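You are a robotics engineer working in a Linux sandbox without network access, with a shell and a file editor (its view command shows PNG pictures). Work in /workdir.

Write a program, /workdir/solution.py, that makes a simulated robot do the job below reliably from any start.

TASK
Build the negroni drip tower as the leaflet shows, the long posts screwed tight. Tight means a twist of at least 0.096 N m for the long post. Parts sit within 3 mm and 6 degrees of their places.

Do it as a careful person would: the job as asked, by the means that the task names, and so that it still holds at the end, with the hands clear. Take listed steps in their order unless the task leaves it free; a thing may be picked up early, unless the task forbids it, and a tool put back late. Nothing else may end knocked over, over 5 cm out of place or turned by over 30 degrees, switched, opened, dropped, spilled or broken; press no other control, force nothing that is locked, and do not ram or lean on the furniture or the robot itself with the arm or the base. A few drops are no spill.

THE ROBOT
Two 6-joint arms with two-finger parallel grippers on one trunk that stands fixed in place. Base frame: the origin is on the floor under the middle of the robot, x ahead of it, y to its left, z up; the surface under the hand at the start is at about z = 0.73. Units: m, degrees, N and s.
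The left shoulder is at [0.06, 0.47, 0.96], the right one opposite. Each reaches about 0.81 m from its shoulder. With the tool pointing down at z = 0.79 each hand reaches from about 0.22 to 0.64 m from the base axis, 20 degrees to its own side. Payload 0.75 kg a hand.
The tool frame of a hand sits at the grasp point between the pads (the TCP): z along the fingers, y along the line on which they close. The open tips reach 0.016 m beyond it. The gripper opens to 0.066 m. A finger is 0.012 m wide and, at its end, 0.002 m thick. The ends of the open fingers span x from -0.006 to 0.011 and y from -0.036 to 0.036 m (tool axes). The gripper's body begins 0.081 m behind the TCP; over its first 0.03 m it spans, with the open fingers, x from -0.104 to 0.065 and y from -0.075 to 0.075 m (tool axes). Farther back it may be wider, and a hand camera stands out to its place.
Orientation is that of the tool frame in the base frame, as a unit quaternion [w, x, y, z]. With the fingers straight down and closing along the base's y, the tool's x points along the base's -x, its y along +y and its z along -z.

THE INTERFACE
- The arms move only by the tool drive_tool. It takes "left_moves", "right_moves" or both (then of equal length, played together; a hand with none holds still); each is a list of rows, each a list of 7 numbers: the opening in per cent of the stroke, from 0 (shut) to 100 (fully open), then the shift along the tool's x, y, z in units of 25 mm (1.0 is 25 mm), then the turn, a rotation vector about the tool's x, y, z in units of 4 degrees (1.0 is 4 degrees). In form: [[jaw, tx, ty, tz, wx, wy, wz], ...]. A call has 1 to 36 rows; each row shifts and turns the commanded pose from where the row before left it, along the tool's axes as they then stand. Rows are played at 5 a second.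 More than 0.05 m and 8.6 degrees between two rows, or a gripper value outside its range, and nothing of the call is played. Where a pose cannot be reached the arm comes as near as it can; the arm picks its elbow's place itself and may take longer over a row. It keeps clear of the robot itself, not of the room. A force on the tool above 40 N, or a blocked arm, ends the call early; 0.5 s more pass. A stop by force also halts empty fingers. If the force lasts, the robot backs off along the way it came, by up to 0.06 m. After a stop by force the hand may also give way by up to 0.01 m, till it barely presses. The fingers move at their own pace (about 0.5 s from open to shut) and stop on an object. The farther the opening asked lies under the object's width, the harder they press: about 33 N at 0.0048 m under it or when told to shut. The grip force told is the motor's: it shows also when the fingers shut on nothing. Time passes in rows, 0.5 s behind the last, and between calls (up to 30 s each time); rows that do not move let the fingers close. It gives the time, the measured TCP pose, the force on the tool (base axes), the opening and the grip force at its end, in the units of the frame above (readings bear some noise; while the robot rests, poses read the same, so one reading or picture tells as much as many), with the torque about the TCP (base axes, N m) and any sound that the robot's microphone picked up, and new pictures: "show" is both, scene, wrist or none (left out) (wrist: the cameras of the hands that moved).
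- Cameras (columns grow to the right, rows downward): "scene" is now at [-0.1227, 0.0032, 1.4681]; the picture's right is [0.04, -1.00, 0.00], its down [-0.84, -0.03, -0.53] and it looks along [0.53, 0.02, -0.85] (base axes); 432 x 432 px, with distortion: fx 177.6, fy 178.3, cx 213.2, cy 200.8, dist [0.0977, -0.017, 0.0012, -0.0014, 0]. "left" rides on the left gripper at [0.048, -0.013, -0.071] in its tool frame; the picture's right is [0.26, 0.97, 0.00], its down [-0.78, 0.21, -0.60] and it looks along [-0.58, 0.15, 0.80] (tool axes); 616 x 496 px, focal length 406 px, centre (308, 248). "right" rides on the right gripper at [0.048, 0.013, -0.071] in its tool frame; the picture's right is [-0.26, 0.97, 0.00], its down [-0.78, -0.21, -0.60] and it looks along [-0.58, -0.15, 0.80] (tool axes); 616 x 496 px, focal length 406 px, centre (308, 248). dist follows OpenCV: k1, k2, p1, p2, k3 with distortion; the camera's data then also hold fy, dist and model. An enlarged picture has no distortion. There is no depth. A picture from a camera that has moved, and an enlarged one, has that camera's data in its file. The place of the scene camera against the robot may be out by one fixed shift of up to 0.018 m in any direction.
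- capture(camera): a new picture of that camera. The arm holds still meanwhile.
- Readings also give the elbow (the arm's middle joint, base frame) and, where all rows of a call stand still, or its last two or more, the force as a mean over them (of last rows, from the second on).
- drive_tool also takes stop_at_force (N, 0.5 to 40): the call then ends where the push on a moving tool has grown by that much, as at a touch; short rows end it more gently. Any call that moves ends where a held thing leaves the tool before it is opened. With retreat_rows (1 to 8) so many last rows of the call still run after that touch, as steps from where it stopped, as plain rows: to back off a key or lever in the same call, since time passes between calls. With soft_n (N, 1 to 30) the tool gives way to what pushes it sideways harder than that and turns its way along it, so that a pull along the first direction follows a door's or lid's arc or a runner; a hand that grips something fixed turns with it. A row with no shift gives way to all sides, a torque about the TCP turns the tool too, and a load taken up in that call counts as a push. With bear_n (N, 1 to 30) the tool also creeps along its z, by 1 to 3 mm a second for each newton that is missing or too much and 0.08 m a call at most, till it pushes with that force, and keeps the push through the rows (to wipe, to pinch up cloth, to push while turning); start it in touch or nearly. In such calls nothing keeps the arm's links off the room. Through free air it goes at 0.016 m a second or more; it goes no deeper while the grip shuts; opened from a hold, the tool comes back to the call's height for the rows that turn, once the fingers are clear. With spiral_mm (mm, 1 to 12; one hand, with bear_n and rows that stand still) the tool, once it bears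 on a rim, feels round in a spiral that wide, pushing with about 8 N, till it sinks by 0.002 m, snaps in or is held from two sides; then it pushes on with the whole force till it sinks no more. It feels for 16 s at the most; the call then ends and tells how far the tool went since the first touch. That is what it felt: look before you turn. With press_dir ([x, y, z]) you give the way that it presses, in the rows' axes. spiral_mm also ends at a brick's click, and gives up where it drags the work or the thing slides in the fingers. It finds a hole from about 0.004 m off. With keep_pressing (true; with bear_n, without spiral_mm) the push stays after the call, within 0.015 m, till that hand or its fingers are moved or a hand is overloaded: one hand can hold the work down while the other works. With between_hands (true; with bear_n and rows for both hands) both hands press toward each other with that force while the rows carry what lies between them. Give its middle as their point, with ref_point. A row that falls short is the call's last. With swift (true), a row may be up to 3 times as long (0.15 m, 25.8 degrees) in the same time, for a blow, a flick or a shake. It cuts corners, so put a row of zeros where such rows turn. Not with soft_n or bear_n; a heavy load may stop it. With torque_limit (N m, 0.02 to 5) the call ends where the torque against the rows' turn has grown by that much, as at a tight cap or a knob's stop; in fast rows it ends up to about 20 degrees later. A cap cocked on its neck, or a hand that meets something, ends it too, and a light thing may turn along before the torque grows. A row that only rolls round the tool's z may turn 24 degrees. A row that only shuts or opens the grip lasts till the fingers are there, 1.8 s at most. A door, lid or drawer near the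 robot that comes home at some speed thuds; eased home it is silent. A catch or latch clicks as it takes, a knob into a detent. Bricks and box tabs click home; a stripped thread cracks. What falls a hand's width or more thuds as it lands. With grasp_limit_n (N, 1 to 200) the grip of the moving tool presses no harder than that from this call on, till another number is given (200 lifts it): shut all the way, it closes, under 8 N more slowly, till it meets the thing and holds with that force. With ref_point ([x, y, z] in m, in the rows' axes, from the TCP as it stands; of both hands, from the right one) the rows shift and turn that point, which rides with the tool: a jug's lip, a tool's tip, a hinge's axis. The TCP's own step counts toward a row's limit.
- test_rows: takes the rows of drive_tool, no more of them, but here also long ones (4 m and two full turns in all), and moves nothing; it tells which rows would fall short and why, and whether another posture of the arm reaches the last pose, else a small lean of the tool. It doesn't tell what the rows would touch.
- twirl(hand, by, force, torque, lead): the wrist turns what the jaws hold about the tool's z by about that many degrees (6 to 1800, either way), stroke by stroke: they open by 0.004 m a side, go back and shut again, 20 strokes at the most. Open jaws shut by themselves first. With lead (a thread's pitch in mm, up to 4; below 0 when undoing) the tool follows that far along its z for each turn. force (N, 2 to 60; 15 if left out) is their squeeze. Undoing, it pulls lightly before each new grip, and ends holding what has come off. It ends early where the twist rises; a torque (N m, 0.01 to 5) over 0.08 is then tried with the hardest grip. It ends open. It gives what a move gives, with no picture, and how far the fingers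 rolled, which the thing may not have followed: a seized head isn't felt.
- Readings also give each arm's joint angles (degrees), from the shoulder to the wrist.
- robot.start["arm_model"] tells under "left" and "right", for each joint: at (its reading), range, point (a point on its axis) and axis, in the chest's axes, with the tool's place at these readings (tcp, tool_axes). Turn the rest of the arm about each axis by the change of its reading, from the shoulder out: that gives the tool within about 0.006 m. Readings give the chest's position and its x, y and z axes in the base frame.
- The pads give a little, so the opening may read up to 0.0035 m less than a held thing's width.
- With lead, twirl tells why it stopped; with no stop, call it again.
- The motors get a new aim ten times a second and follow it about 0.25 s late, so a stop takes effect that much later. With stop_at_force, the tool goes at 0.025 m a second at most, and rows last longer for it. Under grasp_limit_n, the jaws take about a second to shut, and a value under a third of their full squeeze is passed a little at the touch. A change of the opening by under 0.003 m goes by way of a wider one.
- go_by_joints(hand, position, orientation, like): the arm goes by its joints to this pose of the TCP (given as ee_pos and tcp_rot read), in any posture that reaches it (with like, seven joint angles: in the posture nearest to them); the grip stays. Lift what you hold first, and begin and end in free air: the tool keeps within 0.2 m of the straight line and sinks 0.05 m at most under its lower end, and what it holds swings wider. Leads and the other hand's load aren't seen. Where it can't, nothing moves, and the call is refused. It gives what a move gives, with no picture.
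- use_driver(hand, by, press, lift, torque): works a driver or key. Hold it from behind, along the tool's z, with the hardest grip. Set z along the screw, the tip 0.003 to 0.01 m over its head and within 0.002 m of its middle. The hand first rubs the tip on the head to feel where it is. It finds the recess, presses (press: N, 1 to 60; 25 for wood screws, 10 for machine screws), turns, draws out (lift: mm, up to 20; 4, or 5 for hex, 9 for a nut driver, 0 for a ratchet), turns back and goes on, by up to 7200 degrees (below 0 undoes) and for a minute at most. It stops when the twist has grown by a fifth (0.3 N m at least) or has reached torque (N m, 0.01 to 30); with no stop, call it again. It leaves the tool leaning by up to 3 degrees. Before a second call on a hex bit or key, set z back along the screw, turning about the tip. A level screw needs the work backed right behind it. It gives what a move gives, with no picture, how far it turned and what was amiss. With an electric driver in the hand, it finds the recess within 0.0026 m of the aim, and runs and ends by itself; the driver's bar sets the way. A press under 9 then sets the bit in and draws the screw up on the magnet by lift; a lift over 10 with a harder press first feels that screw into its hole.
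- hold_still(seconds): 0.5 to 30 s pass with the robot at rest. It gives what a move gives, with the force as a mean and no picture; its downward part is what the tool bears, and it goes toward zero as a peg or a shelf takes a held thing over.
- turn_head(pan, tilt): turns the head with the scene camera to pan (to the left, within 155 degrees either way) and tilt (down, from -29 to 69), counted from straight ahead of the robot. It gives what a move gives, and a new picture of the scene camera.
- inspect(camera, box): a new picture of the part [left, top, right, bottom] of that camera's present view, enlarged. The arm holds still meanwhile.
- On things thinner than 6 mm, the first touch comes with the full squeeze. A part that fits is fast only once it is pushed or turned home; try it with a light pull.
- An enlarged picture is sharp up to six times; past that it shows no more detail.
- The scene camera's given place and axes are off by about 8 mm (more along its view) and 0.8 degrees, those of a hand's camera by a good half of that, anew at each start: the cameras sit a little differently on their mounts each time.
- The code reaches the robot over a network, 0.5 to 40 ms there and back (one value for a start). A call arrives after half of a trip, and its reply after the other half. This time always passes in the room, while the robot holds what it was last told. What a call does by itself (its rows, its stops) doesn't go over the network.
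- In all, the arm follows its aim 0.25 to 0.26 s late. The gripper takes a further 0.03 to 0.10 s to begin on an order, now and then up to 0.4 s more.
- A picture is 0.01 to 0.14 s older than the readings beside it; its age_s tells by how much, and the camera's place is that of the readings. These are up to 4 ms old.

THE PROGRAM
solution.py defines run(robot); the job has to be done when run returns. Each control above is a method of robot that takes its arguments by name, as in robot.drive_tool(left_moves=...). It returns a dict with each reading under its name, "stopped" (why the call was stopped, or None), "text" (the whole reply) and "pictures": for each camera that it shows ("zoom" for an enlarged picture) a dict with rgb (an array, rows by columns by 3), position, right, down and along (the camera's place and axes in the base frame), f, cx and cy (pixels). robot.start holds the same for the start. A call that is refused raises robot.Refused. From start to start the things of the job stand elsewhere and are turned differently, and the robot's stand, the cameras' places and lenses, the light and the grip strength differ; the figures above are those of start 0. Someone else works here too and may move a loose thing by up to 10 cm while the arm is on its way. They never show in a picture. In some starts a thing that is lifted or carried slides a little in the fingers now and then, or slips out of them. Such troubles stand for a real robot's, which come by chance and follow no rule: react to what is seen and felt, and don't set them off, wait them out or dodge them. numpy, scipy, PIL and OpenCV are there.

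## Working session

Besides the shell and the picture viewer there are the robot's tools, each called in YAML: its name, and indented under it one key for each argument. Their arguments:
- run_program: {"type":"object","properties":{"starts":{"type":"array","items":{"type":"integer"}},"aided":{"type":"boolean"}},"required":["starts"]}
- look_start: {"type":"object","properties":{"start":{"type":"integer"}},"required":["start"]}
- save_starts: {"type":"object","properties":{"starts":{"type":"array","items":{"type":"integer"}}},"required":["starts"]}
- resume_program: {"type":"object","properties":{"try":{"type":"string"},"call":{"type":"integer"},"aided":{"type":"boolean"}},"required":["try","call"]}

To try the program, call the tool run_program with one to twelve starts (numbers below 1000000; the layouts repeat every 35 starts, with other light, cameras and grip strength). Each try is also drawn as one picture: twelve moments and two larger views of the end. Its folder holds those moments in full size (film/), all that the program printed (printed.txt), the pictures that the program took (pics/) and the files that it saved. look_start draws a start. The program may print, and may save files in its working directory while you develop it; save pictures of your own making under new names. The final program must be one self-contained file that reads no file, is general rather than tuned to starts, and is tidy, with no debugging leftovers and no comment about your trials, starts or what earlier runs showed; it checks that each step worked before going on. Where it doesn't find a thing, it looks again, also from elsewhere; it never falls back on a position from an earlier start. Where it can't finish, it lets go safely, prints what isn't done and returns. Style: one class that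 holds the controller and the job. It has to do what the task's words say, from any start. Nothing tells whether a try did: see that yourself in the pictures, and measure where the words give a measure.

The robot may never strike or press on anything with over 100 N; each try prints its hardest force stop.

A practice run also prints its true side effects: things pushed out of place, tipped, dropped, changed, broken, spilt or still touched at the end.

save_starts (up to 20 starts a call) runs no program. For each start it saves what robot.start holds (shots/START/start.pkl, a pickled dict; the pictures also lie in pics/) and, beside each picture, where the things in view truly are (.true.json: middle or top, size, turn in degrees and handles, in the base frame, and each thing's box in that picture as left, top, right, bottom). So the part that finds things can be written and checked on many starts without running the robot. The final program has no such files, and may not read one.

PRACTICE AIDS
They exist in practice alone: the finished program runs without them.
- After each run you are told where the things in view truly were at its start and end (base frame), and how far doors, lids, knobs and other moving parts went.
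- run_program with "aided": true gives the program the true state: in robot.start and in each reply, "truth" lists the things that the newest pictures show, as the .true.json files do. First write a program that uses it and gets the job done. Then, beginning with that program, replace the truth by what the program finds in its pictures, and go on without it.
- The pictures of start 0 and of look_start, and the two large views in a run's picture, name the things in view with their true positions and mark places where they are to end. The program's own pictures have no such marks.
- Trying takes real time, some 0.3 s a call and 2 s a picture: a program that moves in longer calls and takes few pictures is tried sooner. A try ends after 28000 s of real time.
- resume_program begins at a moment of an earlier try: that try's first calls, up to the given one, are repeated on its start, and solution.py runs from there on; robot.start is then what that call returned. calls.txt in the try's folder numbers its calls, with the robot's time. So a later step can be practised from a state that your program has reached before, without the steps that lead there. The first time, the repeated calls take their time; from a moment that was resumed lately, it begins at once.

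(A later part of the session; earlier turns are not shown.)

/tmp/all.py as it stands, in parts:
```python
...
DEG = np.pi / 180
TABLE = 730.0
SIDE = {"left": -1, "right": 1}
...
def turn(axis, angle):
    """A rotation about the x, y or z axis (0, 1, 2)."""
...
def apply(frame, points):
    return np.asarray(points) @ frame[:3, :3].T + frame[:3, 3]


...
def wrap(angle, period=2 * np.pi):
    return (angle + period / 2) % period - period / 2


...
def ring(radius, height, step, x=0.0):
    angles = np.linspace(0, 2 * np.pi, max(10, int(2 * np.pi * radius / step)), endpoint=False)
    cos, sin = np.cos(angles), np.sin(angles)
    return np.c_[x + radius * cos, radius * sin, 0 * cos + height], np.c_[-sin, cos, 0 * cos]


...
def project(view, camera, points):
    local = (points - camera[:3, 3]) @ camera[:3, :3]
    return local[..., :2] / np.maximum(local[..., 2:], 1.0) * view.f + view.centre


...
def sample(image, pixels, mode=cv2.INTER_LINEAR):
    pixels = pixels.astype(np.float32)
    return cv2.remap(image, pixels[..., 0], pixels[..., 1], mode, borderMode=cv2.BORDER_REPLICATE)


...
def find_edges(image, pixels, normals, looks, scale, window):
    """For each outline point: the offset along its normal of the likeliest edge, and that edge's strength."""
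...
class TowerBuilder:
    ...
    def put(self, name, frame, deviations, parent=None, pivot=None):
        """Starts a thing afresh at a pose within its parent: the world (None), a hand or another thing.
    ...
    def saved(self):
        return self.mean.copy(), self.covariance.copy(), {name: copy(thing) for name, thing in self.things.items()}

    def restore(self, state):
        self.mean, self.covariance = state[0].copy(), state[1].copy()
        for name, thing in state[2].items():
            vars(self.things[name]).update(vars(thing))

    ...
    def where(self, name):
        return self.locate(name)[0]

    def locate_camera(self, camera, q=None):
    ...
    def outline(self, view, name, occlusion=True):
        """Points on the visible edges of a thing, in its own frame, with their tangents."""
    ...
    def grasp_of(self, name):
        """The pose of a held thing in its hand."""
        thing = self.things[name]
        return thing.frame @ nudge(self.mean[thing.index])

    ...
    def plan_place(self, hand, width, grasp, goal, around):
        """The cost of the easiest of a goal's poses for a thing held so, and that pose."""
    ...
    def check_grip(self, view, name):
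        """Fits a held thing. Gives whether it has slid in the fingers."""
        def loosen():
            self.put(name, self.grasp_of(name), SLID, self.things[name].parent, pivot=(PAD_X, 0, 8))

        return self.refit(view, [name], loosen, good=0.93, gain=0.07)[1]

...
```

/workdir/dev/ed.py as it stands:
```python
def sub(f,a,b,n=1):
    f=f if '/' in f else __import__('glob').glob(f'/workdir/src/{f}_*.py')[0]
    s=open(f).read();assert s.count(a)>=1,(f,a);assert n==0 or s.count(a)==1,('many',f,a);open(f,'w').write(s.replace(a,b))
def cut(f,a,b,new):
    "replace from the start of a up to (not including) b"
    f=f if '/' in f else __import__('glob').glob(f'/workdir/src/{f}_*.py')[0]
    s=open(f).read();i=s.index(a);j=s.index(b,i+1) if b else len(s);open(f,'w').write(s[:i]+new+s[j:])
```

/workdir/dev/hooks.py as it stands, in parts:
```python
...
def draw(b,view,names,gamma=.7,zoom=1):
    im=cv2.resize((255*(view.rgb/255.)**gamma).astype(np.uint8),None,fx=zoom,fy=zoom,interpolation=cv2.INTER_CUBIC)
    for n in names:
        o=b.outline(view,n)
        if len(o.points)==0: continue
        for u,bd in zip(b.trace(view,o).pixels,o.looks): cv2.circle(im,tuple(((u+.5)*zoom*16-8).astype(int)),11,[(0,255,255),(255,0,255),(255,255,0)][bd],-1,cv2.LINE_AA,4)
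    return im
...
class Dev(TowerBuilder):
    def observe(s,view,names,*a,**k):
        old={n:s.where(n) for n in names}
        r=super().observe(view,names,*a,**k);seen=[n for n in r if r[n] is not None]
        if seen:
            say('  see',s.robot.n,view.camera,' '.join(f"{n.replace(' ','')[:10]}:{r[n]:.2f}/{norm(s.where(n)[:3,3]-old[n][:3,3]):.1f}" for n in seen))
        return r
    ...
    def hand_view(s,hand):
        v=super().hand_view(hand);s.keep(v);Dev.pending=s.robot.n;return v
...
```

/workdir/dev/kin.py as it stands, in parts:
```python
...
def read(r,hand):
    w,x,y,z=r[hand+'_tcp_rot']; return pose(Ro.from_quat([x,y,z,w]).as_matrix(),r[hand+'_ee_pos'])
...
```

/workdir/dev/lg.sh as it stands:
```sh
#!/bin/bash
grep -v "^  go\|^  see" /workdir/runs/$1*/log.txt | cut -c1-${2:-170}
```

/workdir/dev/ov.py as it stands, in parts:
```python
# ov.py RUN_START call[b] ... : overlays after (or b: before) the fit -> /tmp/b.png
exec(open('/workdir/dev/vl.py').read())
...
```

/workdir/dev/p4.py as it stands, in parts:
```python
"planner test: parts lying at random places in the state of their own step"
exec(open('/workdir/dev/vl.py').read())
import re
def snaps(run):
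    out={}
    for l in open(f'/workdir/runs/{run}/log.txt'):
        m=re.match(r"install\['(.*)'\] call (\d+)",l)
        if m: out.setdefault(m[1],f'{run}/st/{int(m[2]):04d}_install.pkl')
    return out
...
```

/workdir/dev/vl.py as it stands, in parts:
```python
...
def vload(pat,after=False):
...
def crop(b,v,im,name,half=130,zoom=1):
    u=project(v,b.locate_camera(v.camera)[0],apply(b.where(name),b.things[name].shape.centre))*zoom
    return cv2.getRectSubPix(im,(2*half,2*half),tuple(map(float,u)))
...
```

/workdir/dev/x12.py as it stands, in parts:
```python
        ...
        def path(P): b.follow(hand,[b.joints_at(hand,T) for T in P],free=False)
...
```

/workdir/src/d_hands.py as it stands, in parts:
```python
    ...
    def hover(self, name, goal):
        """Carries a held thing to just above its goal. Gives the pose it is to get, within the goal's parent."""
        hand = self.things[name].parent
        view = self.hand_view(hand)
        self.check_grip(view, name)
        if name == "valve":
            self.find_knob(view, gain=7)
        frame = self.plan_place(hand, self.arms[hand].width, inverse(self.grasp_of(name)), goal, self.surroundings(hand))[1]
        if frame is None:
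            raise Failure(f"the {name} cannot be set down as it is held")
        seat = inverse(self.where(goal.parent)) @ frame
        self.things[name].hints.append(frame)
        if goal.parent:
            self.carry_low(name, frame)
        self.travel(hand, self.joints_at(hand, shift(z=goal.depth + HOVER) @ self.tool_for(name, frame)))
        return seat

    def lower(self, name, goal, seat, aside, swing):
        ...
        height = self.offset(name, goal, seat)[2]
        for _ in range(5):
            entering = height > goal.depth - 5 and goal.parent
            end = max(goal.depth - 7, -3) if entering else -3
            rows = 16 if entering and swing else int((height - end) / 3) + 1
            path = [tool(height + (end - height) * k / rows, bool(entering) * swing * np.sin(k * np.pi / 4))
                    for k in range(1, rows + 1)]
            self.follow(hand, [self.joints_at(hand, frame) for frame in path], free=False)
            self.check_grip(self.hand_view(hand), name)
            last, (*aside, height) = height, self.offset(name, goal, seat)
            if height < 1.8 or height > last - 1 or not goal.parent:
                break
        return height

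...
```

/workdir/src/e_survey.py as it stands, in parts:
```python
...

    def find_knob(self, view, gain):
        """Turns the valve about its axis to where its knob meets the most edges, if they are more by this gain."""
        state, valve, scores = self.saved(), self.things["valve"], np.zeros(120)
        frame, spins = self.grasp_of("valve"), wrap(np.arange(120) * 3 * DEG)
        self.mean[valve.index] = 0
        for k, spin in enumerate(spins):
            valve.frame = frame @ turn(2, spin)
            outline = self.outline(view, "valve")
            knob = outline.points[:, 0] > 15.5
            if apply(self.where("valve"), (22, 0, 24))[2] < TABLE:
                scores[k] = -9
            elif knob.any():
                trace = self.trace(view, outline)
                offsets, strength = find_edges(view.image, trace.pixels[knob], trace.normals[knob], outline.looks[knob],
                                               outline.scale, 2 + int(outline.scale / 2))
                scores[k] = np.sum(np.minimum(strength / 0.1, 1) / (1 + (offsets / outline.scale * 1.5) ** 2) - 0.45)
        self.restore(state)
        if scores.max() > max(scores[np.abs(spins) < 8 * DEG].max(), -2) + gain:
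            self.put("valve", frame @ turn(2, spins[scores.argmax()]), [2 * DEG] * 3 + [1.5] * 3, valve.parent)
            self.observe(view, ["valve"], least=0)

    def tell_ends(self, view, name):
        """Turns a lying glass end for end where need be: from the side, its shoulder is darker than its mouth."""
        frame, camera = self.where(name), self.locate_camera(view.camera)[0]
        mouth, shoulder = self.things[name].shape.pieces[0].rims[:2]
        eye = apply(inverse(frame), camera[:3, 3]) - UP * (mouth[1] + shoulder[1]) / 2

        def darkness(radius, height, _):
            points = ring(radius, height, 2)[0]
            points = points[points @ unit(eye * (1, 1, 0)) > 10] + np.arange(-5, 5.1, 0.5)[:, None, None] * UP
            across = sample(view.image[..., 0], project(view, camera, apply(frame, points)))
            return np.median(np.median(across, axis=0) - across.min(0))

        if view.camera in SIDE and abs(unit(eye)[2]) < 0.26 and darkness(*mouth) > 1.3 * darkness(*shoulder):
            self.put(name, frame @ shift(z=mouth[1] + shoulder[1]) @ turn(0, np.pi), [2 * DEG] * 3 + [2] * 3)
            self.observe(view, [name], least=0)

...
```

run_program:
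  starts: [11,12,13,14,16,17,18,1]
  aided: true

```text
start 11: the program ran to its end; ended at 2000 s after 884 calls; force stops 0; side effects: none; picture: runs/037_start11/film.png
truly, at the start (base frame, m): tower base middle [0.527, 0.058, 0.743], turned 56.0 degrees; short post middle [0.618, 0.294, 0.801], turned -79.0 degrees; finial middle [0.379, -0.244, 0.743], turned 35.0 degrees; short post middle [0.63, 0.235, 0.801], turned -79.0 degrees; finial middle [0.436, -0.127, 0.743], turned -96.0 degrees; dark shelf middle [0.404, 0.358, 0.749], turned -98.0 degrees; pale shelf middle [0.503, 0.344, 0.749], turned -98.0 degrees; flask middle [0.318, 0.087, 0.763], turned -51.0 degrees; copper funnel middle [0.312, 0.01, 0.746], turned -31.0 degrees; infusion chamber middle [0.303, -0.36, 0.758], turned -89.0 degrees; peel basket middle [0.365, -0.125, 0.748], turned 107.0 degrees; drip spreader middle [0.346, -0.006, 0.737], turned -3.0 degrees; drip valve middle [0.338, -0.425, 0.751], turned -167.0 degrees; reservoir middle [0.558, -0.389, 0.773], turned -163.0 degrees; reservoir lid middle [0.294, -0.278, 0.743], turned -148.0 degrees; long post middle [0.595, 0.412, 0.815], turned 101.0 degrees
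truly, at the end (base frame, m): tower base middle [0.335, 0.033, 0.743], turned 56.0 degrees; short post middle [0.298, -0.022, 0.927], turned -140.0 degrees; finial middle [0.372, 0.087, 0.977], turned 165.0 degrees; short post middle [0.372, 0.087, 0.927], turned -138.0 degrees; finial middle [0.298, -0.021, 0.977], turned -161.0 degrees; dark shelf middle [0.335, 0.033, 0.873], turned -124.0 degrees; pale shelf middle [0.336, 0.033, 0.959], turned -124.0 degrees; flask middle [0.334, 0.032, 0.783], turned -74.0 degrees; copper funnel middle [0.335, 0.033, 0.816], turned -111.0 degrees; infusion chamber middle [0.335, 0.033, 0.886], turned -151.0 degrees; peel basket middle [0.335, 0.033, 0.905], turned 119.0 degrees; drip spreader middle [0.335, 0.034, 0.925], turned 23.0 degrees; drip valve middle [0.336, 0.038, 0.967], turned 175.0 degrees; reservoir middle [0.335, 0.033, 1.004], turned -52.0 degrees; reservoir lid middle [0.335, 0.032, 1.04], turned 132.0 degrees; long post middle [0.298, -0.022, 0.819], turned 24.0 degrees
The tower is built.

start 12: the program ran to its end; ended at 2251 s after 1045 calls; force stops 0; side effects: none; picture: runs/037_start12/film.png
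truly, at the start (base frame, m): tower base middle [0.52, -0.079, 0.743], turned -175.0 degrees; short post middle [0.598, 0.187, 0.801], turned -98.0 degrees; finial middle [0.351, 0.063, 0.743], turned 173.0 degrees; short post middle [0.59, 0.127, 0.801], turned -98.0 degrees; finial middle [0.301, -0.005, 0.743], turned -100.0 degrees; dark shelf middle [0.369, 0.293, 0.749], turned -96.0 degrees; pale shelf middle [0.468, 0.283, 0.749], turned -96.0 degrees; flask middle [0.407, -0.205, 0.763], turned 1.0 degrees; copper funnel middle [0.313, -0.057, 0.746], turned 93.0 degrees; infusion chamber middle [0.629, -0.244, 0.758], turned 94.0 degrees; peel basket middle [0.454, 0.135, 0.748], turned 23.0 degrees; drip spreader middle [0.316, -0.258, 0.737], turned -18.0 degrees; drip valve middle [0.447, -0.274, 0.751], turned -101.0 degrees; reservoir middle [0.452, -0.468, 0.76], turned 103.0 degrees; reservoir lid middle [0.335, -0.335, 0.743], turned 174.0 degrees; long post middle [0.614, 0.306, 0.815], turned 82.0 degrees
truly, at the end (base frame, m): tower base middle [0.358, 0.011, 0.743], turned -178.0 degrees; short post middle [0.292, 0.008, 0.927], turned -103.0 degrees; finial middle [0.293, 0.008, 0.977], turned 104.0 degrees; short post middle [0.424, 0.013, 0.927], turned -73.0 degrees; finial middle [0.424, 0.013, 0.977], turned -160.0 degrees; dark shelf middle [0.359, 0.011, 0.873], turned 2.0 degrees; pale shelf middle [0.359, 0.011, 0.959], turned 2.0 degrees; flask middle [0.358, 0.011, 0.783], turned -13.0 degrees; copper funnel middle [0.359, 0.012, 0.816], turned -74.0 degrees; infusion chamber middle [0.359, 0.01, 0.886], turned 112.0 degrees; peel basket middle [0.359, 0.011, 0.905], turned 27.0 degrees; drip spreader middle [0.359, 0.011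, 0.925], turned -74.0 degrees; drip valve middle [0.359, 0.016, 0.967], turned -175.0 degrees; reservoir middle [0.36, 0.011, 1.004], turned 107.0 degrees; reservoir lid middle [0.359, 0.011, 1.04], turned 48.0 degrees; long post middle [0.292, 0.008, 0.819], turned 26.0 degrees
The tower is built.

start 13: the program ran to its end; ended at 1597 s after 714 calls; force stops 0; side effects: none; picture: runs/037_start13/film.png
truly, at the start (base frame, m): tower base middle [0.519, 0.08, 0.743], turned 7.0 degrees; short post middle [0.679, 0.268, 0.801], turned -66.0 degrees; finial middle [0.364, -0.021, 0.743], turned 75.0 degrees; short post middle [0.703, 0.213, 0.801], turned -66.0 degrees; finial middle [0.468, -0.208, 0.743], turned 135.0 degrees; dark shelf middle [0.424, 0.269, 0.749], turned -76.0 degrees; pale shelf middle [0.521, 0.294, 0.749], turned -76.0 degrees; flask middle [0.405, -0.126, 0.763], turned 25.0 degrees; copper funnel middle [0.53, -0.095, 0.746], turned 71.0 degrees; infusion chamber middle [0.648, -0.397, 0.758], turned -165.0 degrees; peel basket middle [0.354, -0.399, 0.748], turned -110.0 degrees; drip spreader middle [0.288, -0.169, 0.737], turned -86.0 degrees; drip valve middle [0.439, -0.048, 0.751], turned 39.0 degrees; reservoir middle [0.313, -0.303, 0.76], turned 41.0 degrees; reservoir lid middle [0.285, -0.045, 0.743], turned 3.0 degrees; long post middle [0.631, 0.378, 0.815], turned 114.0 degrees
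truly, at the end (base frame, m): tower base middle [0.355, 0.085, 0.743], turned 10.0 degrees; short post middle [0.29, 0.074, 0.927], turned -94.0 degrees; finial middle [0.42, 0.096, 0.977], turned 24.0 degrees; finial middle [0.29, 0.074, 0.977], turned -140.0 degrees; dark shelf middle [0.354, 0.085, 0.873], turned 10.0 degrees; pale shelf middle [0.356, 0.085, 0.959], turned 10.0 degrees; flask middle [0.355, 0.084, 0.783], turned 170.0 degrees; drip valve middle [0.357, 0.08, 0.967], turned 12.0 degrees; reservoir middle [0.356, 0.085, 1.004], turned 170.0 degrees; reservoir lid middle [0.355, 0.086, 1.04], turned -62.0 degrees; long post middle [0.29, 0.074, 0.819], turned 71.0 degrees; valve block middle [0.43, -0.33, 0.744], turned -90.0 degrees; shelf rest middle [0.472, 0.282, 0.737], turned -76.0 degrees
The tower is built.

start 14: the program ran to its end; ended at 1020 s after 441 calls; force stops 3, the hardest at 40 N; side effects: none; picture: runs/037_start14/film.png
truly, at the start (base frame, m): tower base middle [0.344, 0.125, 0.743], turned -179.0 degrees; short post middle [0.614, 0.278, 0.801], turned -124.0 degrees; finial middle [0.39, 0.031, 0.743], turned 133.0 degrees; short post middle [0.58, 0.229, 0.801], turned -124.0 degrees; finial middle [0.374, -0.011, 0.743], turned -132.0 degrees; dark shelf middle [0.359, 0.419, 0.749], turned -118.0 degrees; pale shelf middle [0.447, 0.372, 0.749], turned -118.0 degrees; flask middle [0.398, -0.151, 0.763], turned 43.0 degrees; copper funnel middle [0.603, 0.082, 0.746], turned 159.0 degrees; infusion chamber middle [0.461, -0.013, 0.758], turned -36.0 degrees; peel basket middle [0.298, -0.229, 0.748], turned 166.0 degrees; drip spreader middle [0.278, -0.085, 0.737], turned -57.0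 degrees; drip valve middle [0.395, -0.356, 0.751], turned -123.0 degrees; reservoir middle [0.599, -0.287, 0.756], turned 83.0 degrees; reservoir lid middle [0.284, -0.003, 0.743], turned -75.0 degrees; long post middle [0.682, 0.377, 0.815], turned 56.0 degrees
truly, at the end (base frame, m): tower base middle [0.319, 0.492, 0.751], turned -131.0 degrees; short post middle [0.614, 0.278, 0.801], turned -124.0 degrees; finial middle [0.51, 0.375, 0.743], turned 175.0 degrees; short post middle [0.58, 0.229, 0.801], turned -124.0 degrees; finial middle [0.402, 0.238, 0.743], turned -162.0 degrees; dark shelf middle [0.428, 0.405, 0.756], turned -103.0 degrees; pale shelf middle [0.459, 0.369, 0.749], turned -129.0 degrees; flask middle [0.398, -0.151, 0.763], turned 43.0 degrees; copper funnel middle [0.603, 0.082, 0.746], turned 159.0 degrees; infusion chamber middle [0.472, 0.564, 0.758], turned 70.0 degrees; peel basket middle [0.298, -0.229, 0.748], turned 166.0 degrees; drip spreader middle [0.492, -0.432, 0.737], turned -73.0 degrees; drip valve middle [0.395, -0.356, 0.751], turned -123.0 degrees; reservoir middle [0.599, -0.287, 0.756], turned 83.0 degrees; reservoir lid middle [0.33, 0.201, 0.743], turned -128.0 degrees; long post middle [0.682, 0.377, 0.815], turned 56.0 degrees
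Not done: long post 1, long post 2, flask, funnel, dark shelf, chamber, basket, spreader, short post 1, short post 2, pale shelf, finial 1, finial 2, valve, reservoir, lid (there is no place for the tower within reach)

start 16: the program ran to its end; ended at 1642 s after 735 calls; force stops 0; side effects: none; picture: runs/037_start16/film.png
truly, at the start (base frame, m): tower base middle [0.503, 0.031, 0.743], turned -24.0 degrees; short post middle [0.691, 0.265, 0.801], turned -60.0 degrees; finial middle [0.359, 0.039, 0.743], turned -14.0 degrees; short post middle [0.721, 0.213, 0.801], turned -60.0 degrees; finial middle [0.437, 0.212, 0.743], turned 163.0 degrees; dark shelf middle [0.331, 0.381, 0.749], turned -108.0 degrees; pale shelf middle [0.426, 0.35, 0.749], turned -108.0 degrees; flask middle [0.387, -0.118, 0.763], turned 93.0 degrees; copper funnel middle [0.607, -0.166, 0.746], turned 13.0 degrees; infusion chamber middle [0.445, -0.219, 0.758], turned 177.0 degrees; peel basket middle [0.289, -0.209, 0.748], turned 95.0 degrees; drip spreader middle [0.378, -0.22, 0.737], turned 178.0 degrees; drip valve middle [0.32, -0.397, 0.751], turned -155.0 degrees; reservoir middle [0.604, -0.345, 0.755], turned -105.0 degrees; reservoir lid middle [0.476, -0.421, 0.743], turned 27.0 degrees; long post middle [0.632, 0.369, 0.815], turned 120.0 degrees
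truly, at the end (base frame, m): tower base middle [0.334, 0.025, 0.743], turned -26.0 degrees; short post middle [0.394, -0.004, 0.927], turned -70.0 degrees; finial middle [0.275, 0.055, 0.977], turned -30.0 degrees; short post middle [0.275, 0.055, 0.927], turned 5.0 degrees; finial middle [0.393, -0.004, 0.977], turned 91.0 degrees; dark shelf middle [0.335, 0.025, 0.873], turned -26.0 degrees; pale shelf middle [0.334, 0.025, 0.959], turned -26.0 degrees; flask middle [0.334, 0.025, 0.783], turned 154.0 degrees; copper funnel middle [0.334, 0.025, 0.816], turned 58.0 degrees; infusion chamber middle [0.334, 0.025, 0.886], turned -150.0 degrees; peel basket middle [0.335, 0.025, 0.905], turned 176.0 degrees; drip spreader middle [0.335, 0.024, 0.925], turned -104.0 degrees; drip valve middle [0.331, 0.021, 0.967], turned -25.0 degrees; reservoir middle [0.334, 0.026, 1.004], turned -41.0 degrees; reservoir lid middle [0.333, 0.025, 1.04], turned 150.0 degrees; long post middle [0.394, -0.004, 0.819], turned 76.0 degrees
The tower is built.

start 17: the program ran to its end; ended at 2446 s after 1033 calls; force stops 0; side effects: none; picture: runs/037_start17/film.png
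truly, at the start (base frame, m): tower base middle [0.486, 0.064, 0.743], turned -91.0 degrees; short post middle [0.644, 0.213, 0.801], turned -93.0 degrees; finial middle [0.426, -0.158, 0.743], turned 117.0 degrees; short post middle [0.64, 0.153, 0.801], turned -93.0 degrees; finial middle [0.418, -0.075, 0.743], turned -3.0 degrees; dark shelf middle [0.337, 0.304, 0.749], turned -78.0 degrees; pale shelf middle [0.435, 0.324, 0.749], turned -78.0 degrees; flask middle [0.28, 0.112, 0.763], turned -169.0 degrees; copper funnel middle [0.601, -0.382, 0.746], turned 39.0 degrees; infusion chamber middle [0.562, -0.208, 0.765], turned -96.0 degrees; peel basket middle [0.61, 0.037, 0.748], turned -99.0 degrees; drip spreader middle [0.303, -0.25, 0.737], turned -94.0 degrees; drip valve middle [0.288, -0.362, 0.751], turned -80.0 degrees; reservoir middle [0.334, -0.18, 0.76], turned -88.0 degrees; reservoir lid middle [0.482, -0.44, 0.743], turned -172.0 degrees; long post middle [0.651, 0.332, 0.815], turned 87.0 degrees
truly, at the end (base frame, m): tower base middle [0.309, 0.04, 0.743], turned -92.0 degrees; short post middle [0.306, -0.026, 0.927], turned -137.0 degrees; finial middle [0.306, -0.026, 0.977], turned -99.0 degrees; short post middle [0.311, 0.106, 0.927], turned -108.0 degrees; finial middle [0.311, 0.106, 0.977], turned -20.0 degrees; dark shelf middle [0.309, 0.04, 0.873], turned -92.0 degrees; pale shelf middle [0.309, 0.04, 0.959], turned -92.0 degrees; flask middle [0.31, 0.04, 0.783], turned -101.0 degrees; copper funnel middle [0.31, 0.04, 0.816], turned 66.0 degrees; infusion chamber middle [0.309, 0.04, 0.886], turned -54.0 degrees; peel basket middle [0.309, 0.04, 0.905], turned -83.0 degrees; drip spreader middle [0.309, 0.04, 0.925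], turned 64.0 degrees; drip valve middle [0.303, 0.04, 0.967], turned -91.0 degrees; reservoir middle [0.308, 0.04, 1.004], turned -15.0 degrees; reservoir lid middle [0.308, 0.039, 1.04], turned -39.0 degrees; long post middle [0.311, 0.106, 0.819], turned 66.0 degrees
The tower is built.

start 18: the program ran to its end; ended at 1611 s after 713 calls; force stops 0; side effects: none; picture: runs/037_start18/film.png
truly, at the start (base frame, m): tower base middle [0.625, 0.085, 0.743], turned 0.0 degrees; short post middle [0.586, 0.303, 0.801], turned -97.0 degrees; finial middle [0.533, -0.048, 0.743], turned -26.0 degrees; short post middle [0.579, 0.243, 0.801], turned -97.0 degrees; finial middle [0.303, -0.012, 0.743], turned -21.0 degrees; dark shelf middle [0.373, 0.315, 0.749], turned -99.0 degrees; pale shelf middle [0.472, 0.299, 0.749], turned -99.0 degrees; flask middle [0.426, -0.47, 0.763], turned 174.0 degrees; copper funnel middle [0.509, -0.414, 0.746], turned -38.0 degrees; infusion chamber middle [0.603, -0.264, 0.758], turned -9.0 degrees; peel basket middle [0.405, -0.231, 0.748], turned 145.0 degrees; drip spreader middle [0.434, 0.011, 0.737], turned -87.0 degrees; drip valve middle [0.343, -0.302, 0.751], turned 159.0 degrees; reservoir middle [0.577, -0.393, 0.76], turned -6.0 degrees; reservoir lid middle [0.335, -0.389, 0.743], turned -21.0 degrees; long post middle [0.6, 0.422, 0.815], turned 83.0 degrees
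truly, at the end (base frame, m): tower base middle [0.338, 0.071, 0.743], turned 2.0 degrees; short post middle [0.272, 0.069, 0.927], turned -73.0 degrees; finial middle [0.272, 0.069, 0.977], turned 22.0 degrees; short post middle [0.404, 0.074, 0.927], turned -105.0 degrees; dark shelf middle [0.338, 0.071, 0.873], turned 2.0 degrees; pale shelf middle [0.338, 0.071, 0.959], turned 2.0 degrees; flask middle [0.339, 0.071, 0.783], turned 13.0 degrees; infusion chamber middle [0.338, 0.07, 0.886], turned -171.0 degrees; drip spreader middle [0.338, 0.071, 0.925], turned -70.0 degrees; drip valve middle [0.338, 0.065, 0.967], turned 2.0 degrees; reservoir middle [0.338, 0.071, 1.004], turned 116.0 degrees; reservoir lid middle [0.339, 0.07, 1.04], turned 132.0 degrees; long post middle [0.272, 0.069, 0.819], turned 26.0 degrees; valve block middle [0.43, -0.33, 0.744], turned -90.0 degrees; shelf rest middle [0.423, 0.307, 0.737], turned -99.0 degrees; post block middle [0.589, 0.333, 0.747], turned -97.0 degrees
The tower is built.

start 1: the program ran to its end; ended at 1550 s after 594 calls; force stops 0; side effects: none; picture: runs/037_start1/film.png
truly, at the start (base frame, m): tower base middle [0.469, 0.07, 0.743], turned -89.0 degrees; short post middle [0.641, 0.263, 0.801], turned -84.0 degrees; short post middle [0.648, 0.203, 0.801], turned -84.0 degrees; finial middle [0.474, -0.091, 0.743], turned -33.0 degrees; dark shelf middle [0.348, 0.29, 0.749], turned -50.0 degrees; pale shelf middle [0.425, 0.353, 0.749], turned -50.0 degrees; flask middle [0.38, -0.108, 0.763], turned 161.0 degrees; copper funnel middle [0.425, -0.424, 0.746], turned -11.0 degrees; infusion chamber middle [0.609, 0.104, 0.758], turned 32.0 degrees; peel basket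 middle [0.327, -0.021, 0.748], turned -109.0 degrees; drip spreader middle [0.304, -0.176, 0.737], turned -89.0 degrees; drip valve middle [0.293, -0.093, 0.751], turned 163.0 degrees; reservoir middle [0.627, -0.163, 0.757], turned 102.0 degrees; reservoir lid middle [0.337, -0.286, 0.743], turned 135.0 degrees; long post middle [0.628, 0.382, 0.815], turned 96.0 degrees; long post middle [0.635, 0.323, 0.815], turned 96.0 degrees
truly, at the end (base frame, m): 
Not done: flask, funnel, dark shelf, chamber, basket, spreader, short post 1, short post 2, pale shelf, finial 1, finial 2, valve, reservoir, lid (there is no way to bring the flask to its place)
```

```bash
cd /workdir; for s in 11 12 13 16 17 18; do echo == $s; dev/lg.sh 037_start$s 130 | grep -A1 "^!!\|^END" | grep -v "^--\|^withdraw\|injected\|CALL" | sed 's/Failure the right arm was stopped: //; s/Failure the left arm was stopped: //'; done
```

```text
== 11
!! DROP flask [485.4 524.9 788.2 y70 t0.3]
!! DROP long post 1 [594.6 419.8 797.5 y-78 t1.1]
!! DROP dark shelf [406.8 361.7 773.7 y82 t0.4]
!! DROP finial 1 [302.0 -19.0 985.6 y26 t0.6]
!! DROP valve [348.1 -424.3 766.1 y102 t1.2]
!! DROP reservoir [440.2 -53.4 885.8 y11 t1.4]
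END calls 882 pics 300 cpu 385 wall 1987 undone [] MB 363
OFF ['valve[5 2 0] t0 y29']
== 12
!! DROP funnel [317.1 -38.3 830.1 y0 t0.7]
!! DROP long post 2 [428.9 25.8 759.9 y-116 t0.2]
!! DROP flask [429.8 -151.5 794.6 y-15 t1.6]
!! call 510 install['dark shelf'] stopped in row 15 (left hand): the held thing left the tool; t
!! DROP spreader [337.0 -226.0 765.2 y-14 t1.0]
!! DROP valve [382.1 -98.8 912.8 y94 t1.0]
!! call 866 relocate['valve'] Failure the valve cannot be set down as it is held ['relocate', 'set_aside', 'place', 'hover']
!! DROP lid [407.6 -103.1 765.7 y-68 t2.5]
END calls 1043 pics 339 cpu 319 wall 2060 undone [] MB 340
OFF ['valve[-1 -5  0] t0 y-87', 'reservoir[-2  0  0] t0 y0']
== 13
!! DROP spreader [279.7 -170.5 790.6 y1 t0.3]
!! call 449 pick['spreader'] Failure the spreader is not where it was ['pick', 'look_before', 'miss']
END calls 712 pics 216 cpu 207 wall 1532 undone [] MB 372
OFF ['valve[ 1 -5  0] t0 y-88']
== 16
!! DROP finial 2 [361.6 44.5 818.2 y0 t0.9]
!! DROP long post 2 [292.1 30.4 772.3 y-112 t0.1]
!! DROP funnel [339.4 21.9 838.8 y48 t0.4]
END calls 733 pics 221 cpu 231 wall 1578 undone [] MB 369
OFF ['valve[-1 -5  0] t0 y-89']
== 17
!! call 110 relocate['flask'] stopped in row 8 (left hand): the held thing left the tool; the co
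!! DROP long post 1 [596.3 265.6 868.2 y-102 t0.5]
!! call 291 pick['long post 2'] Failure the long post 2 is not where it was ['pick', 'look_before', 'miss']
!! call 317 pick['long post 2'] Failure the long post 2 is not where it was ['pick', 'look_before', 'miss']
!! call 419 screw_in['long post 2'] Failure the long post 2 is not where it was ['screw_in', 'miss']
!! call 530 pick['flask'] Failure the flask is not where it was ['pick', 'look_before', 'miss']
!! DROP finial 1 [439.0 -157.4 855.9 y0 t1.3]
END calls 1031 pics 343 cpu 484 wall 2365 undone [] MB 356
OFF ['valve[ 0 -6  0] t0 y-89']
== 18
!! DROP long post 2 [591.2 371.7 800.5 y-96 t1.1]
!! DROP chamber [494.5 -123.5 797.9 y24 t0.4]
END calls 711 pics 211 cpu 218 wall 1524 undone [] MB 352
OFF ['valve[ 0 -6  0] t0 y-90']
```

```bash
cd /workdir && dev/lg.sh 037_start11 150 | sed -n '/install..valve/,$p' | grep -v "^left\|^right\|^scene"; dev/lg.sh 037_start11 150 | grep valve | head -5
```

```text
install['valve'] call 682 t=1544.2 cpu=218
  held right tilt 30 gap 28.1 cost 5
!! DROP valve [348.1 -424.3 766.1 y102 t1.2]
!! call 692 install['valve'] Failure injected drop ['install', 'place', 'hover', 'carry_low', 'travel', 'follow', 'follow', 'drive']
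withdraw[] call 692 t=1564.6 cpu=220
survey[] call 696 t=1574.8 cpu=220
  find_all 707 missing []
  ex 711 valve [ 429 -379  745] err[3 6 3] t89/90 dyaw-45.3
  find_all 711 missing []
scan[2] call 711 t=1599.9 cpu=238
work[] call 711 t=1599.9 cpu=238
relocate['valve'] call 711 t=1599.9 cpu=238
install['valve'] call 711 t=1599.9 cpu=268
relocate['valve'] call 711 t=1599.9 cpu=268
push['valve'] call 711 t=1599.9 cpu=297
survey[] call 719 t=1648.6 cpu=301
  find_all 731 missing []
  ex 737 valve [ 479 -427  744] err[2 5 2] t88/90 dyaw25.7
  find_all 737 missing []
scan[2] call 737 t=1691.0 cpu=318
relocate['valve'] call 737 t=1691.0 cpu=318
  held right tilt 60 gap 27.9 cost 15
  lower 749 valve 0.1
  held right tilt 20 gap 27.4 cost 4
  lower 775 valve 0.6
  misfit valve 1.14 [0.6 0.1 -0.8 y-95 t0.7]
  seat 780 valve [339  38 966] err[ 3  0 -1] t0/0 dyaw-28.8
install['reservoir'] call 780 t=1797.2 cpu=343
  held right tilt 20 gap 53.0 cost 2
!! DROP reservoir [440.2 -53.4 885.8 y11 t1.4]
  CALL 793 drive_tool | None | right joints allow a turn about the tool's z of: [180.0, -160.0] | heard: thud
!! call 794 install['reservoir'] Failure injected drop ['install', 'place', 'hover', 'travel', 'follow', 'follow', 'drive']
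withdraw[] call 794 t=1829.0 cpu=345
survey[] call 799 t=1840.7 cpu=345
  find_all 810 missing []
  ex 815 reservoir [481 -26 758] err[5 6 1] t91/90
  find_all 815 missing []
scan[2] call 815 t=1884.4 cpu=373
work[] call 815 t=1884.4 cpu=373
relocate['reservoir'] call 815 t=1884.4 cpu=373
install['reservoir'] call 815 t=1884.4 cpu=378
  held right tilt 105 gap 52.8 cost 22
  lower 837 reservoir 0.2
  seat 840 reservoir [ 339   38 1004] err[4 5 0] t0/0
install['lid'] call 840 t=1934.1 cpu=380
  held right tilt 30 gap 12.3 cost 3
  slid 848 lid [3.0 -1.8 32.4 y-30 t146.8]
  slid 860 lid [2.0 -1.4 33.0 y-30 t150.6]
  lower 862 lid 0.4
  seat 865 lid [ 339   38 1040] err[4 6 0] t0/0
withdraw[] call 865 t=1983.7 cpu=383
survey[] call 870 t=1996.1 cpu=383
  find_all 881 missing []
  find_all 881 missing []
scan[2] call 881 t=None cpu=385
withdraw[] call 881 t=None cpu=385
END calls 882 pics 300 cpu 385 wall 1987 undone [] MB 363
OFF ['valve[5 2 0] t0 y29']
  ex 55 valve [ 345 -425  751] err[7 0 0] t0/0 dyaw88.5
install['valve'] call 682 t=1544.2 cpu=218
!! DROP valve [348.1 -424.3 766.1 y102 t1.2]
!! call 692 install['valve'] Failure injected drop ['install', 'place', 'hover', 'carry_low', 'travel', 'follow', 'follow', 'drive']
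  ex 711 valve [ 429 -379  745] err[3 6 3] t89/90 dyaw-45.3
```

```bash
cd /workdir && export OMP_NUM_THREADS=1 && ls runs/037_start11/vw | grep -v after | awk '$0>="0708" && $0<"0785"' | tr '\n' ' '; cat > /tmp/t1.py <<'E'
exec(open('/workdir/dev/vl.py').read())
n='valve';ims=[]
for f in sorted(glob.glob('/workdir/runs/037_start11/vw/0*.pkl')):
    c=int(os.path.basename(f)[:4])
    if 708<c<782 and 'pano' not in f:
        b,v=vload(f'037_start11/vw/{c:04d}.pkl',after=True);z=min(3.5/b.outline(v,n).scale,2)
        im=crop(b,v,draw(b,v,[n],zoom=z),n,110,z);cv2.putText(im,str(c),(3,15),0,.5,(255,255,255));ims.append(im)
ims+=[ims[0]*0]*(-len(ims)%6);cv2.imwrite('/tmp/b.png',np.vstack([np.hstack(ims[k:k+6]) for k in range(0,len(ims),6)])[...,::-1])
E
python3 /tmp/t1.py
```

```text
0709.pkl 0711.pkl 0713.pkl 0731_pano.pkl 0733.pkl 0735.pkl 0737.pkl 0739.pkl 0744.pkl 0746.pkl 0749.pkl 0752.pkl 0754.pkl 0760.pkl 0764.pkl 0766.pkl 0773.pkl 0775.pkl 0778.pkl 0780.pkl 0782.pkl 
```

View /tmp/b.png

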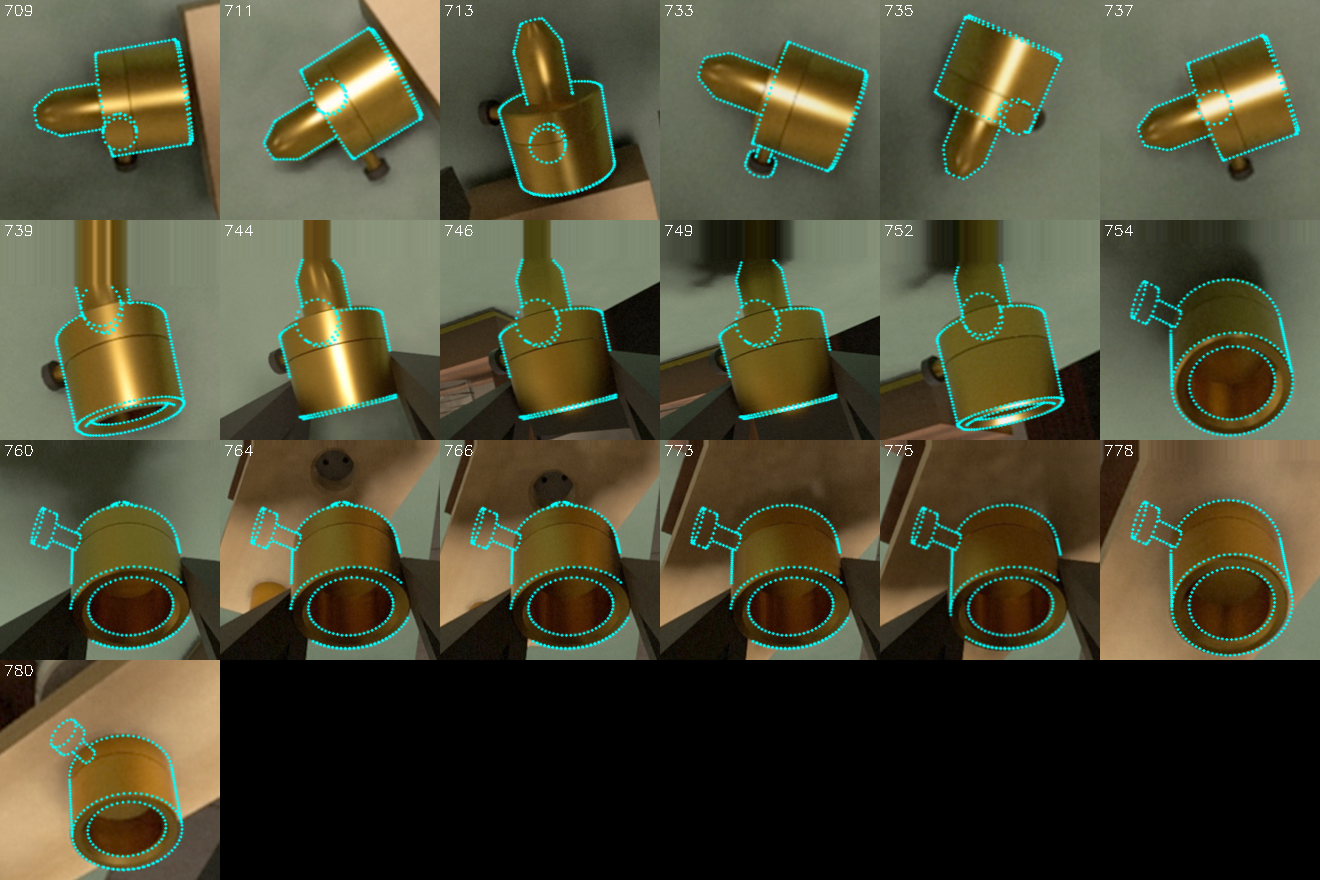

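```bash
cd /workdir && export OMP_NUM_THREADS=1 && python3 - <<'E'
exec(open('dev/ed.py').read())
cut('e','    def find_knob(self, view, gain):','    def tell_ends(','''    def knob_score(self, view):
        """How well the view bears out the valve's knob: above 0 where it is seen, below 0 where it should be but is not."""
        frame, camera, outline = self.where("valve"), self.locate_camera(view.camera)[0], self.outline(view, "valve")
        knob = outline.points[:, 0] > 15.5
        if apply(frame, (22, 0, 24))[2] < TABLE or not knob.any():
            return -20.0 * (apply(frame, (22, 0, 24))[2] < TABLE)
        trace, head = self.trace(view, outline), outline.points[:, 0] > 21
        offsets, strength = find_edges(view.image, trace.pixels[knob], trace.normals[knob], outline.looks[knob],
                                       outline.scale, 2 + int(outline.scale / 2))
        score = np.sum(np.minimum(strength / 0.08, 1) / (1 + (offsets / outline.scale * 1.2) ** 2) - 0.45)
        body = project(view, camera, apply(frame, ring(9, 27, 4)[0]))
        brass = np.median(sample(view.image[..., 2], body[None]))
        if head.sum() > 5 and sample(view.image[..., 2], trace.pixels[head].mean(0)[None, None]).item() > brass - 0.3:
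            return min(score, 0) - 8
        return score

    def find_knob(self, view, gain):
        """Turns the valve about its axis where the view speaks by this gain for another place of its knob.

        Gives whether the knob is then seen.
        """
        state, valve, scores = self.saved(), self.things["valve"], []
        frame, spins = self.grasp_of("valve"), wrap(np.arange(120) * 3 * DEG)
        self.mean[valve.index] = 0
        for spin in spins:
            valve.frame = frame @ turn(2, spin)
            scores.append(self.knob_score(view))
        self.restore(state)
        scores = np.array(scores)
        present = scores[np.abs(spins) < 8 * DEG].max()
        self.dbg = spins[scores.argmax()], scores.max(), present
        if scores.max() < present + gain:
            return present > 3
        self.put("valve", frame @ turn(2, spins[scores.argmax()]), [2 * DEG] * 3 + [1.5] * 3, valve.parent)
        self.observe(view, ["valve"], least=0)
        return scores.max() > 3

''')
E
cat > /tmp/t1.py <<'E'
exec(open('/workdir/dev/vl.py').read())
import re
n='valve';ims=[]
for run in sys.argv[1:]:
    L=open(f'/workdir/runs/{run}/log.txt').read()
    cs=sorted({int(m[1]) for m in re.finditer(r'see (\d+) (left|right).* valve:(0\.[6-9]|1\.0)',L)})
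    out=[]
    for c in cs:
        try: b,v=vload(f'{run}/vw/{c:04d}.pkl',after=True)
        except Exception as e: continue
        if b.things[n].lost: continue
        o=b.outline(v,n)
        if o.scale<1.3 or o.share<.5: continue
        p=(b.things[n].parent or 't')[0];b.find_knob(v,3);s,sc,s0=b.dbg
        out.append(f"{c}{p}:"+(f"{s/DEG:.0f}/{sc:.0f}/{s0:.0f}" if abs(s)>8*DEG else f"{sc:.0f}"))
        if sc>s0+3:
            z=min(3/o.scale,2);im=crop(b,v,draw(b,v,[n],zoom=z),n,90,z);cv2.putText(im,f"{c} {sc:.0f}/{s0:.0f}",(3,15),0,.5,(255,255,255));ims.append(im)
    print(run,*out,flush=True)
ims+=[ims[0]*0]*(-len(ims)%7);cv2.imwrite(os.environ.get('OUT','/tmp/b.png'),np.vstack([np.hstack(ims[k:k+7]) for k in range(0,len(ims),7)])[...,::-1])
E
(OUT=/tmp/c.png python3 /tmp/t1.py 037_start12 037_start13 037_start16 037_start17 037_start18 037_start14 033_start8 > /tmp/o2.txt &  python3 /tmp/t1.py 037_start11 036_start2 033_start9 030_start0 030_start5 030_start6; wait); cat /tmp/o2.txt
```

```text
037_start11 53t:13 55t:-15/-1/-1 685t:15 690r:15 709t:-12/7/-8 713t:120/8/-8 735t:120/2/-8 744r:120/4/4 746r:-72/12/-8 749t:108/9/-8 752t:117/6/-8 760r:-45/2/-6 764r:-54/9/-4 766r:-54/9/1 773r:-105/6/5 775b:-108/7/7 778b:90/2/-6 780b:114/2/-7
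036_start2 691t:10 696r:13 716t:-93/6/-20 720t:-90/6/-20
033_start9 58t:5 60t:-111/8/-20 62t:2 64t:14 148r:23
030_start0 39t:9/4/0 56t:3 647t:-8 655r:6 658r:-27/1/-8 660r:-27/2/-8 666r:-27/1/-8 668b:84/1/-8 671b:-8
030_start5 38t:-27/6/-8 42t:-27/1/-4 56t:7 58t:2 773t:19 778r:15 781r:15 783r:-12/14/13 788r:15 790b:15 793b:7
030_start6 43t:96/0/-0 52t:13 54t:18/-0/-0 772t:15 780r:12 783r:10 785r:14 792r:14 794r:16 796r:13 798r:14 805r:15 807b:15 810b:5 828b:-129/1/-0 840b:87/1/-0
037_start12 47t:-168/11/-0 60t:5 62t:10 397t:11 828r:13 850t:117/3/-8 852t:96/9/-8 854t:-18/7/7 856t:-21/4/-8 866r:8 869r:7 879t:93/3/-8 895t:96/7/-3 901r:8 904r:6 907t:8 910t:8 912t:10 920r:11 923r:15 926r:16 930r:14 932b:-114/1/-8 935b:-8 939b:2 997b:4
037_start13 49t:-57/4/-5 53t:87/1/-7 71t:7 73t:6 600t:-81/2/-0 625t:14 630r:17 632r:17 634r:17 641r:18 643b:13 646b:14
037_start16 45t:-180/2/-6 58t:14 60t:7 642t:20 648r:18 652r:16 654r:18 659r:17 661b:13 664b:14
037_start17 60t:3 62t:6 673t:8 938t:-12/2/2 945r:4 949r:-162/0/-8 952r:-162/0/-8 959r:-171/1/-8 961b:63/1/-8 964b:5
037_start18 48t:93/4/-1 51t:69/1/-7 64t:6 66t:-18/-1/-1 614t:12 622r:10 626r:7 628r:11 635r:9 637b:8 640b:12
037_start14 43t:-174/2/-1 49t:-153/6/-6 58t:-141/1/0 60t:18/3/1 62t:18/-1/-2 64t:4
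033_start8 61t:14 63t:16 664t:18 669r:10 672r:12 674r:11 681r:15 683b:12 686b:18 698b:-54/2/2 700b:-54/2/0
```

```bash
cd /workdir && python3 -c "
import cv2,numpy as np
cv2.imwrite('/tmp/b.png',np.vstack([cv2.imread('/tmp/b.png'),cv2.imread('/tmp/c.png')]))"
```

```text
(no output)
```

View /tmp/b.png

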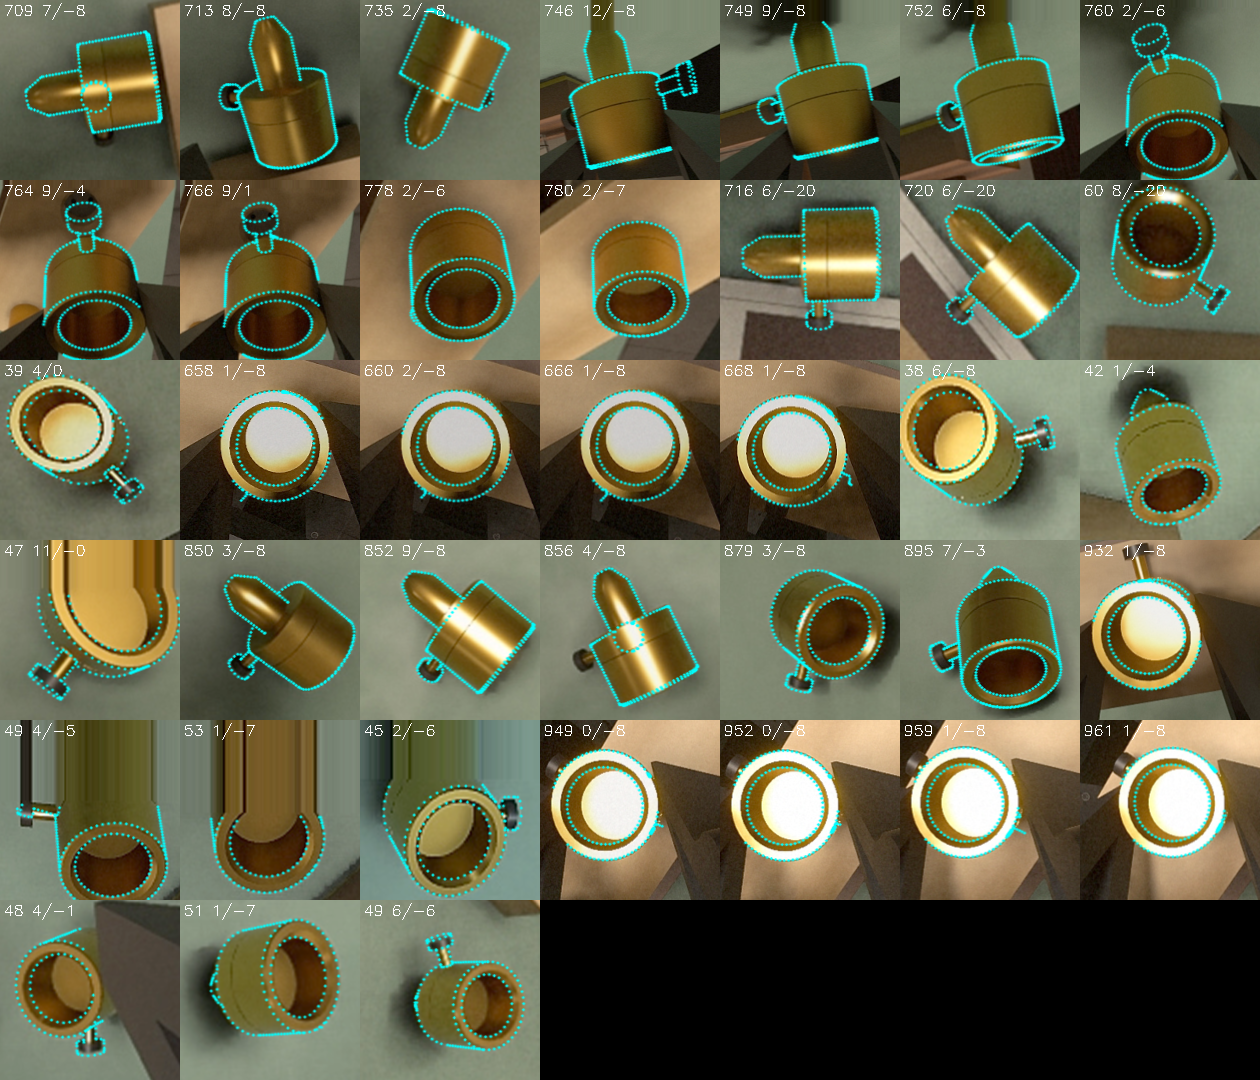

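```bash
cd /workdir && export OMP_NUM_THREADS=1 && python3 - <<'E'
exec(open('dev/ed.py').read())
cut('e','    def knob_score(self, view):','    def find_knob(','''    def knob_score(self, view):
        """How well a view bears out the valve's dark knob: above 0 where it shows, below 0 where it should but does not."""
        outline = self.outline(view, "valve")
        knob, head = outline.points[:, 0] > 15.5, outline.points[:, 0] > 21
        if apply(self.where("valve"), (22, 0, 24))[2] < TABLE:
            return -20.0
        if head.sum() < 6:
            return 0.0
        trace = self.trace(view, outline)
        offsets, strength = find_edges(view.image, trace.pixels[knob], trace.normals[knob], outline.looks[knob],
                                       outline.scale, 2 + int(outline.scale / 2))
        score = np.sum(np.minimum(strength / 0.08, 1) / (1 + (offsets / outline.scale * 1.2) ** 2) - 0.45)
        inside = (trace.pixels[head] + trace.pixels[head].mean(0)) / 2
        brightness, _, yellow, _ = np.median(sample(view.image, inside[None])[0], axis=0)
        return score if brightness < np.log(115) and yellow < 0.8 else min(score, 0) - 8

''')
sub('d','''        view = self.hand_view(hand)
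        self.check_grip(view, name)
        if name == "valve":
            self.find_knob(view, gain=7)
        frame = self.plan_place(''','''        self.check_grip(self.hand_view(hand), name)
        frame = self.plan_place(''')
s=open('/tmp/t1.py').read().replace("if b.things[n].lost: continue","if b.things[n].lost or b.things[n].parent in SIDE: continue");open('/tmp/t1.py','w').write(s)
E
(OUT=/tmp/c.png python3 /tmp/t1.py 037_start12 037_start13 037_start16 037_start17 037_start18 037_start14 033_start8 > /tmp/o2.txt &  python3 /tmp/t1.py 037_start11 036_start2 033_start9 030_start0 030_start5 030_start6; wait); cat /tmp/o2.txt; python3 -c "
import cv2,numpy as np
cv2.imwrite('/tmp/b.png',np.vstack([cv2.imread('/tmp/b.png'),cv2.imread('/tmp/c.png')]))"
```

```text
037_start11 53t:13 55t:-15/-1/-1 685t:15 709t:123/2/-8 713t:120/8/-8 735t:120/2/-8 749t:108/9/-8 752t:117/6/-8 775b:-75/2/-8 778b:99/0/-6 780b:114/0/-7
036_start2 691t:10 716t:-93/6/-20 720t:-90/6/-20
033_start9 58t:5 60t:-111/8/-20 62t:2 64t:14
030_start0 39t:9/4/0 56t:3 647t:13 668b:12/8/6 671b:8
030_start5 38t:-27/6/-16 42t:-90/0/-12 56t:7 58t:2 773t:19 790b:15 793b:7
030_start6 43t:0 52t:13 54t:18/-0/-0 772t:15 807b:15 810b:4 828b:-135/1/0 840b:0
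037_start12 47t:-168/11/0 60t:5 62t:10 397t:11 850t:117/3/-8 852t:96/9/-8 854t:-18/7/7 856t:24/1/-8 879t:93/3/-8 895t:96/7/-3 907t:8 910t:8 912t:10 932b:-147/1/-2 935b:8 939b:2 997b:4
037_start13 49t:-57/4/-5 53t:42/0/-7 71t:7 73t:6 600t:-90/2/0 625t:14 643b:13 646b:14
037_start16 45t:-180/2/-6 58t:14 60t:7 642t:20 661b:13 664b:14
037_start17 60t:3 62t:6 673t:8 938t:2 961b:4 964b:5
037_start18 48t:93/4/-1 51t:66/1/-15 64t:6 66t:-18/-1/-1 614t:12 637b:8 640b:12
037_start14 43t:-45/1/-1 49t:-153/6/-6 58t:-141/1/0 60t:18/3/1 62t:18/-1/-2 64t:4
033_start8 61t:14 63t:16 664t:18 683b:12 686b:18 698b:-54/2/1 700b:-54/2/0
```

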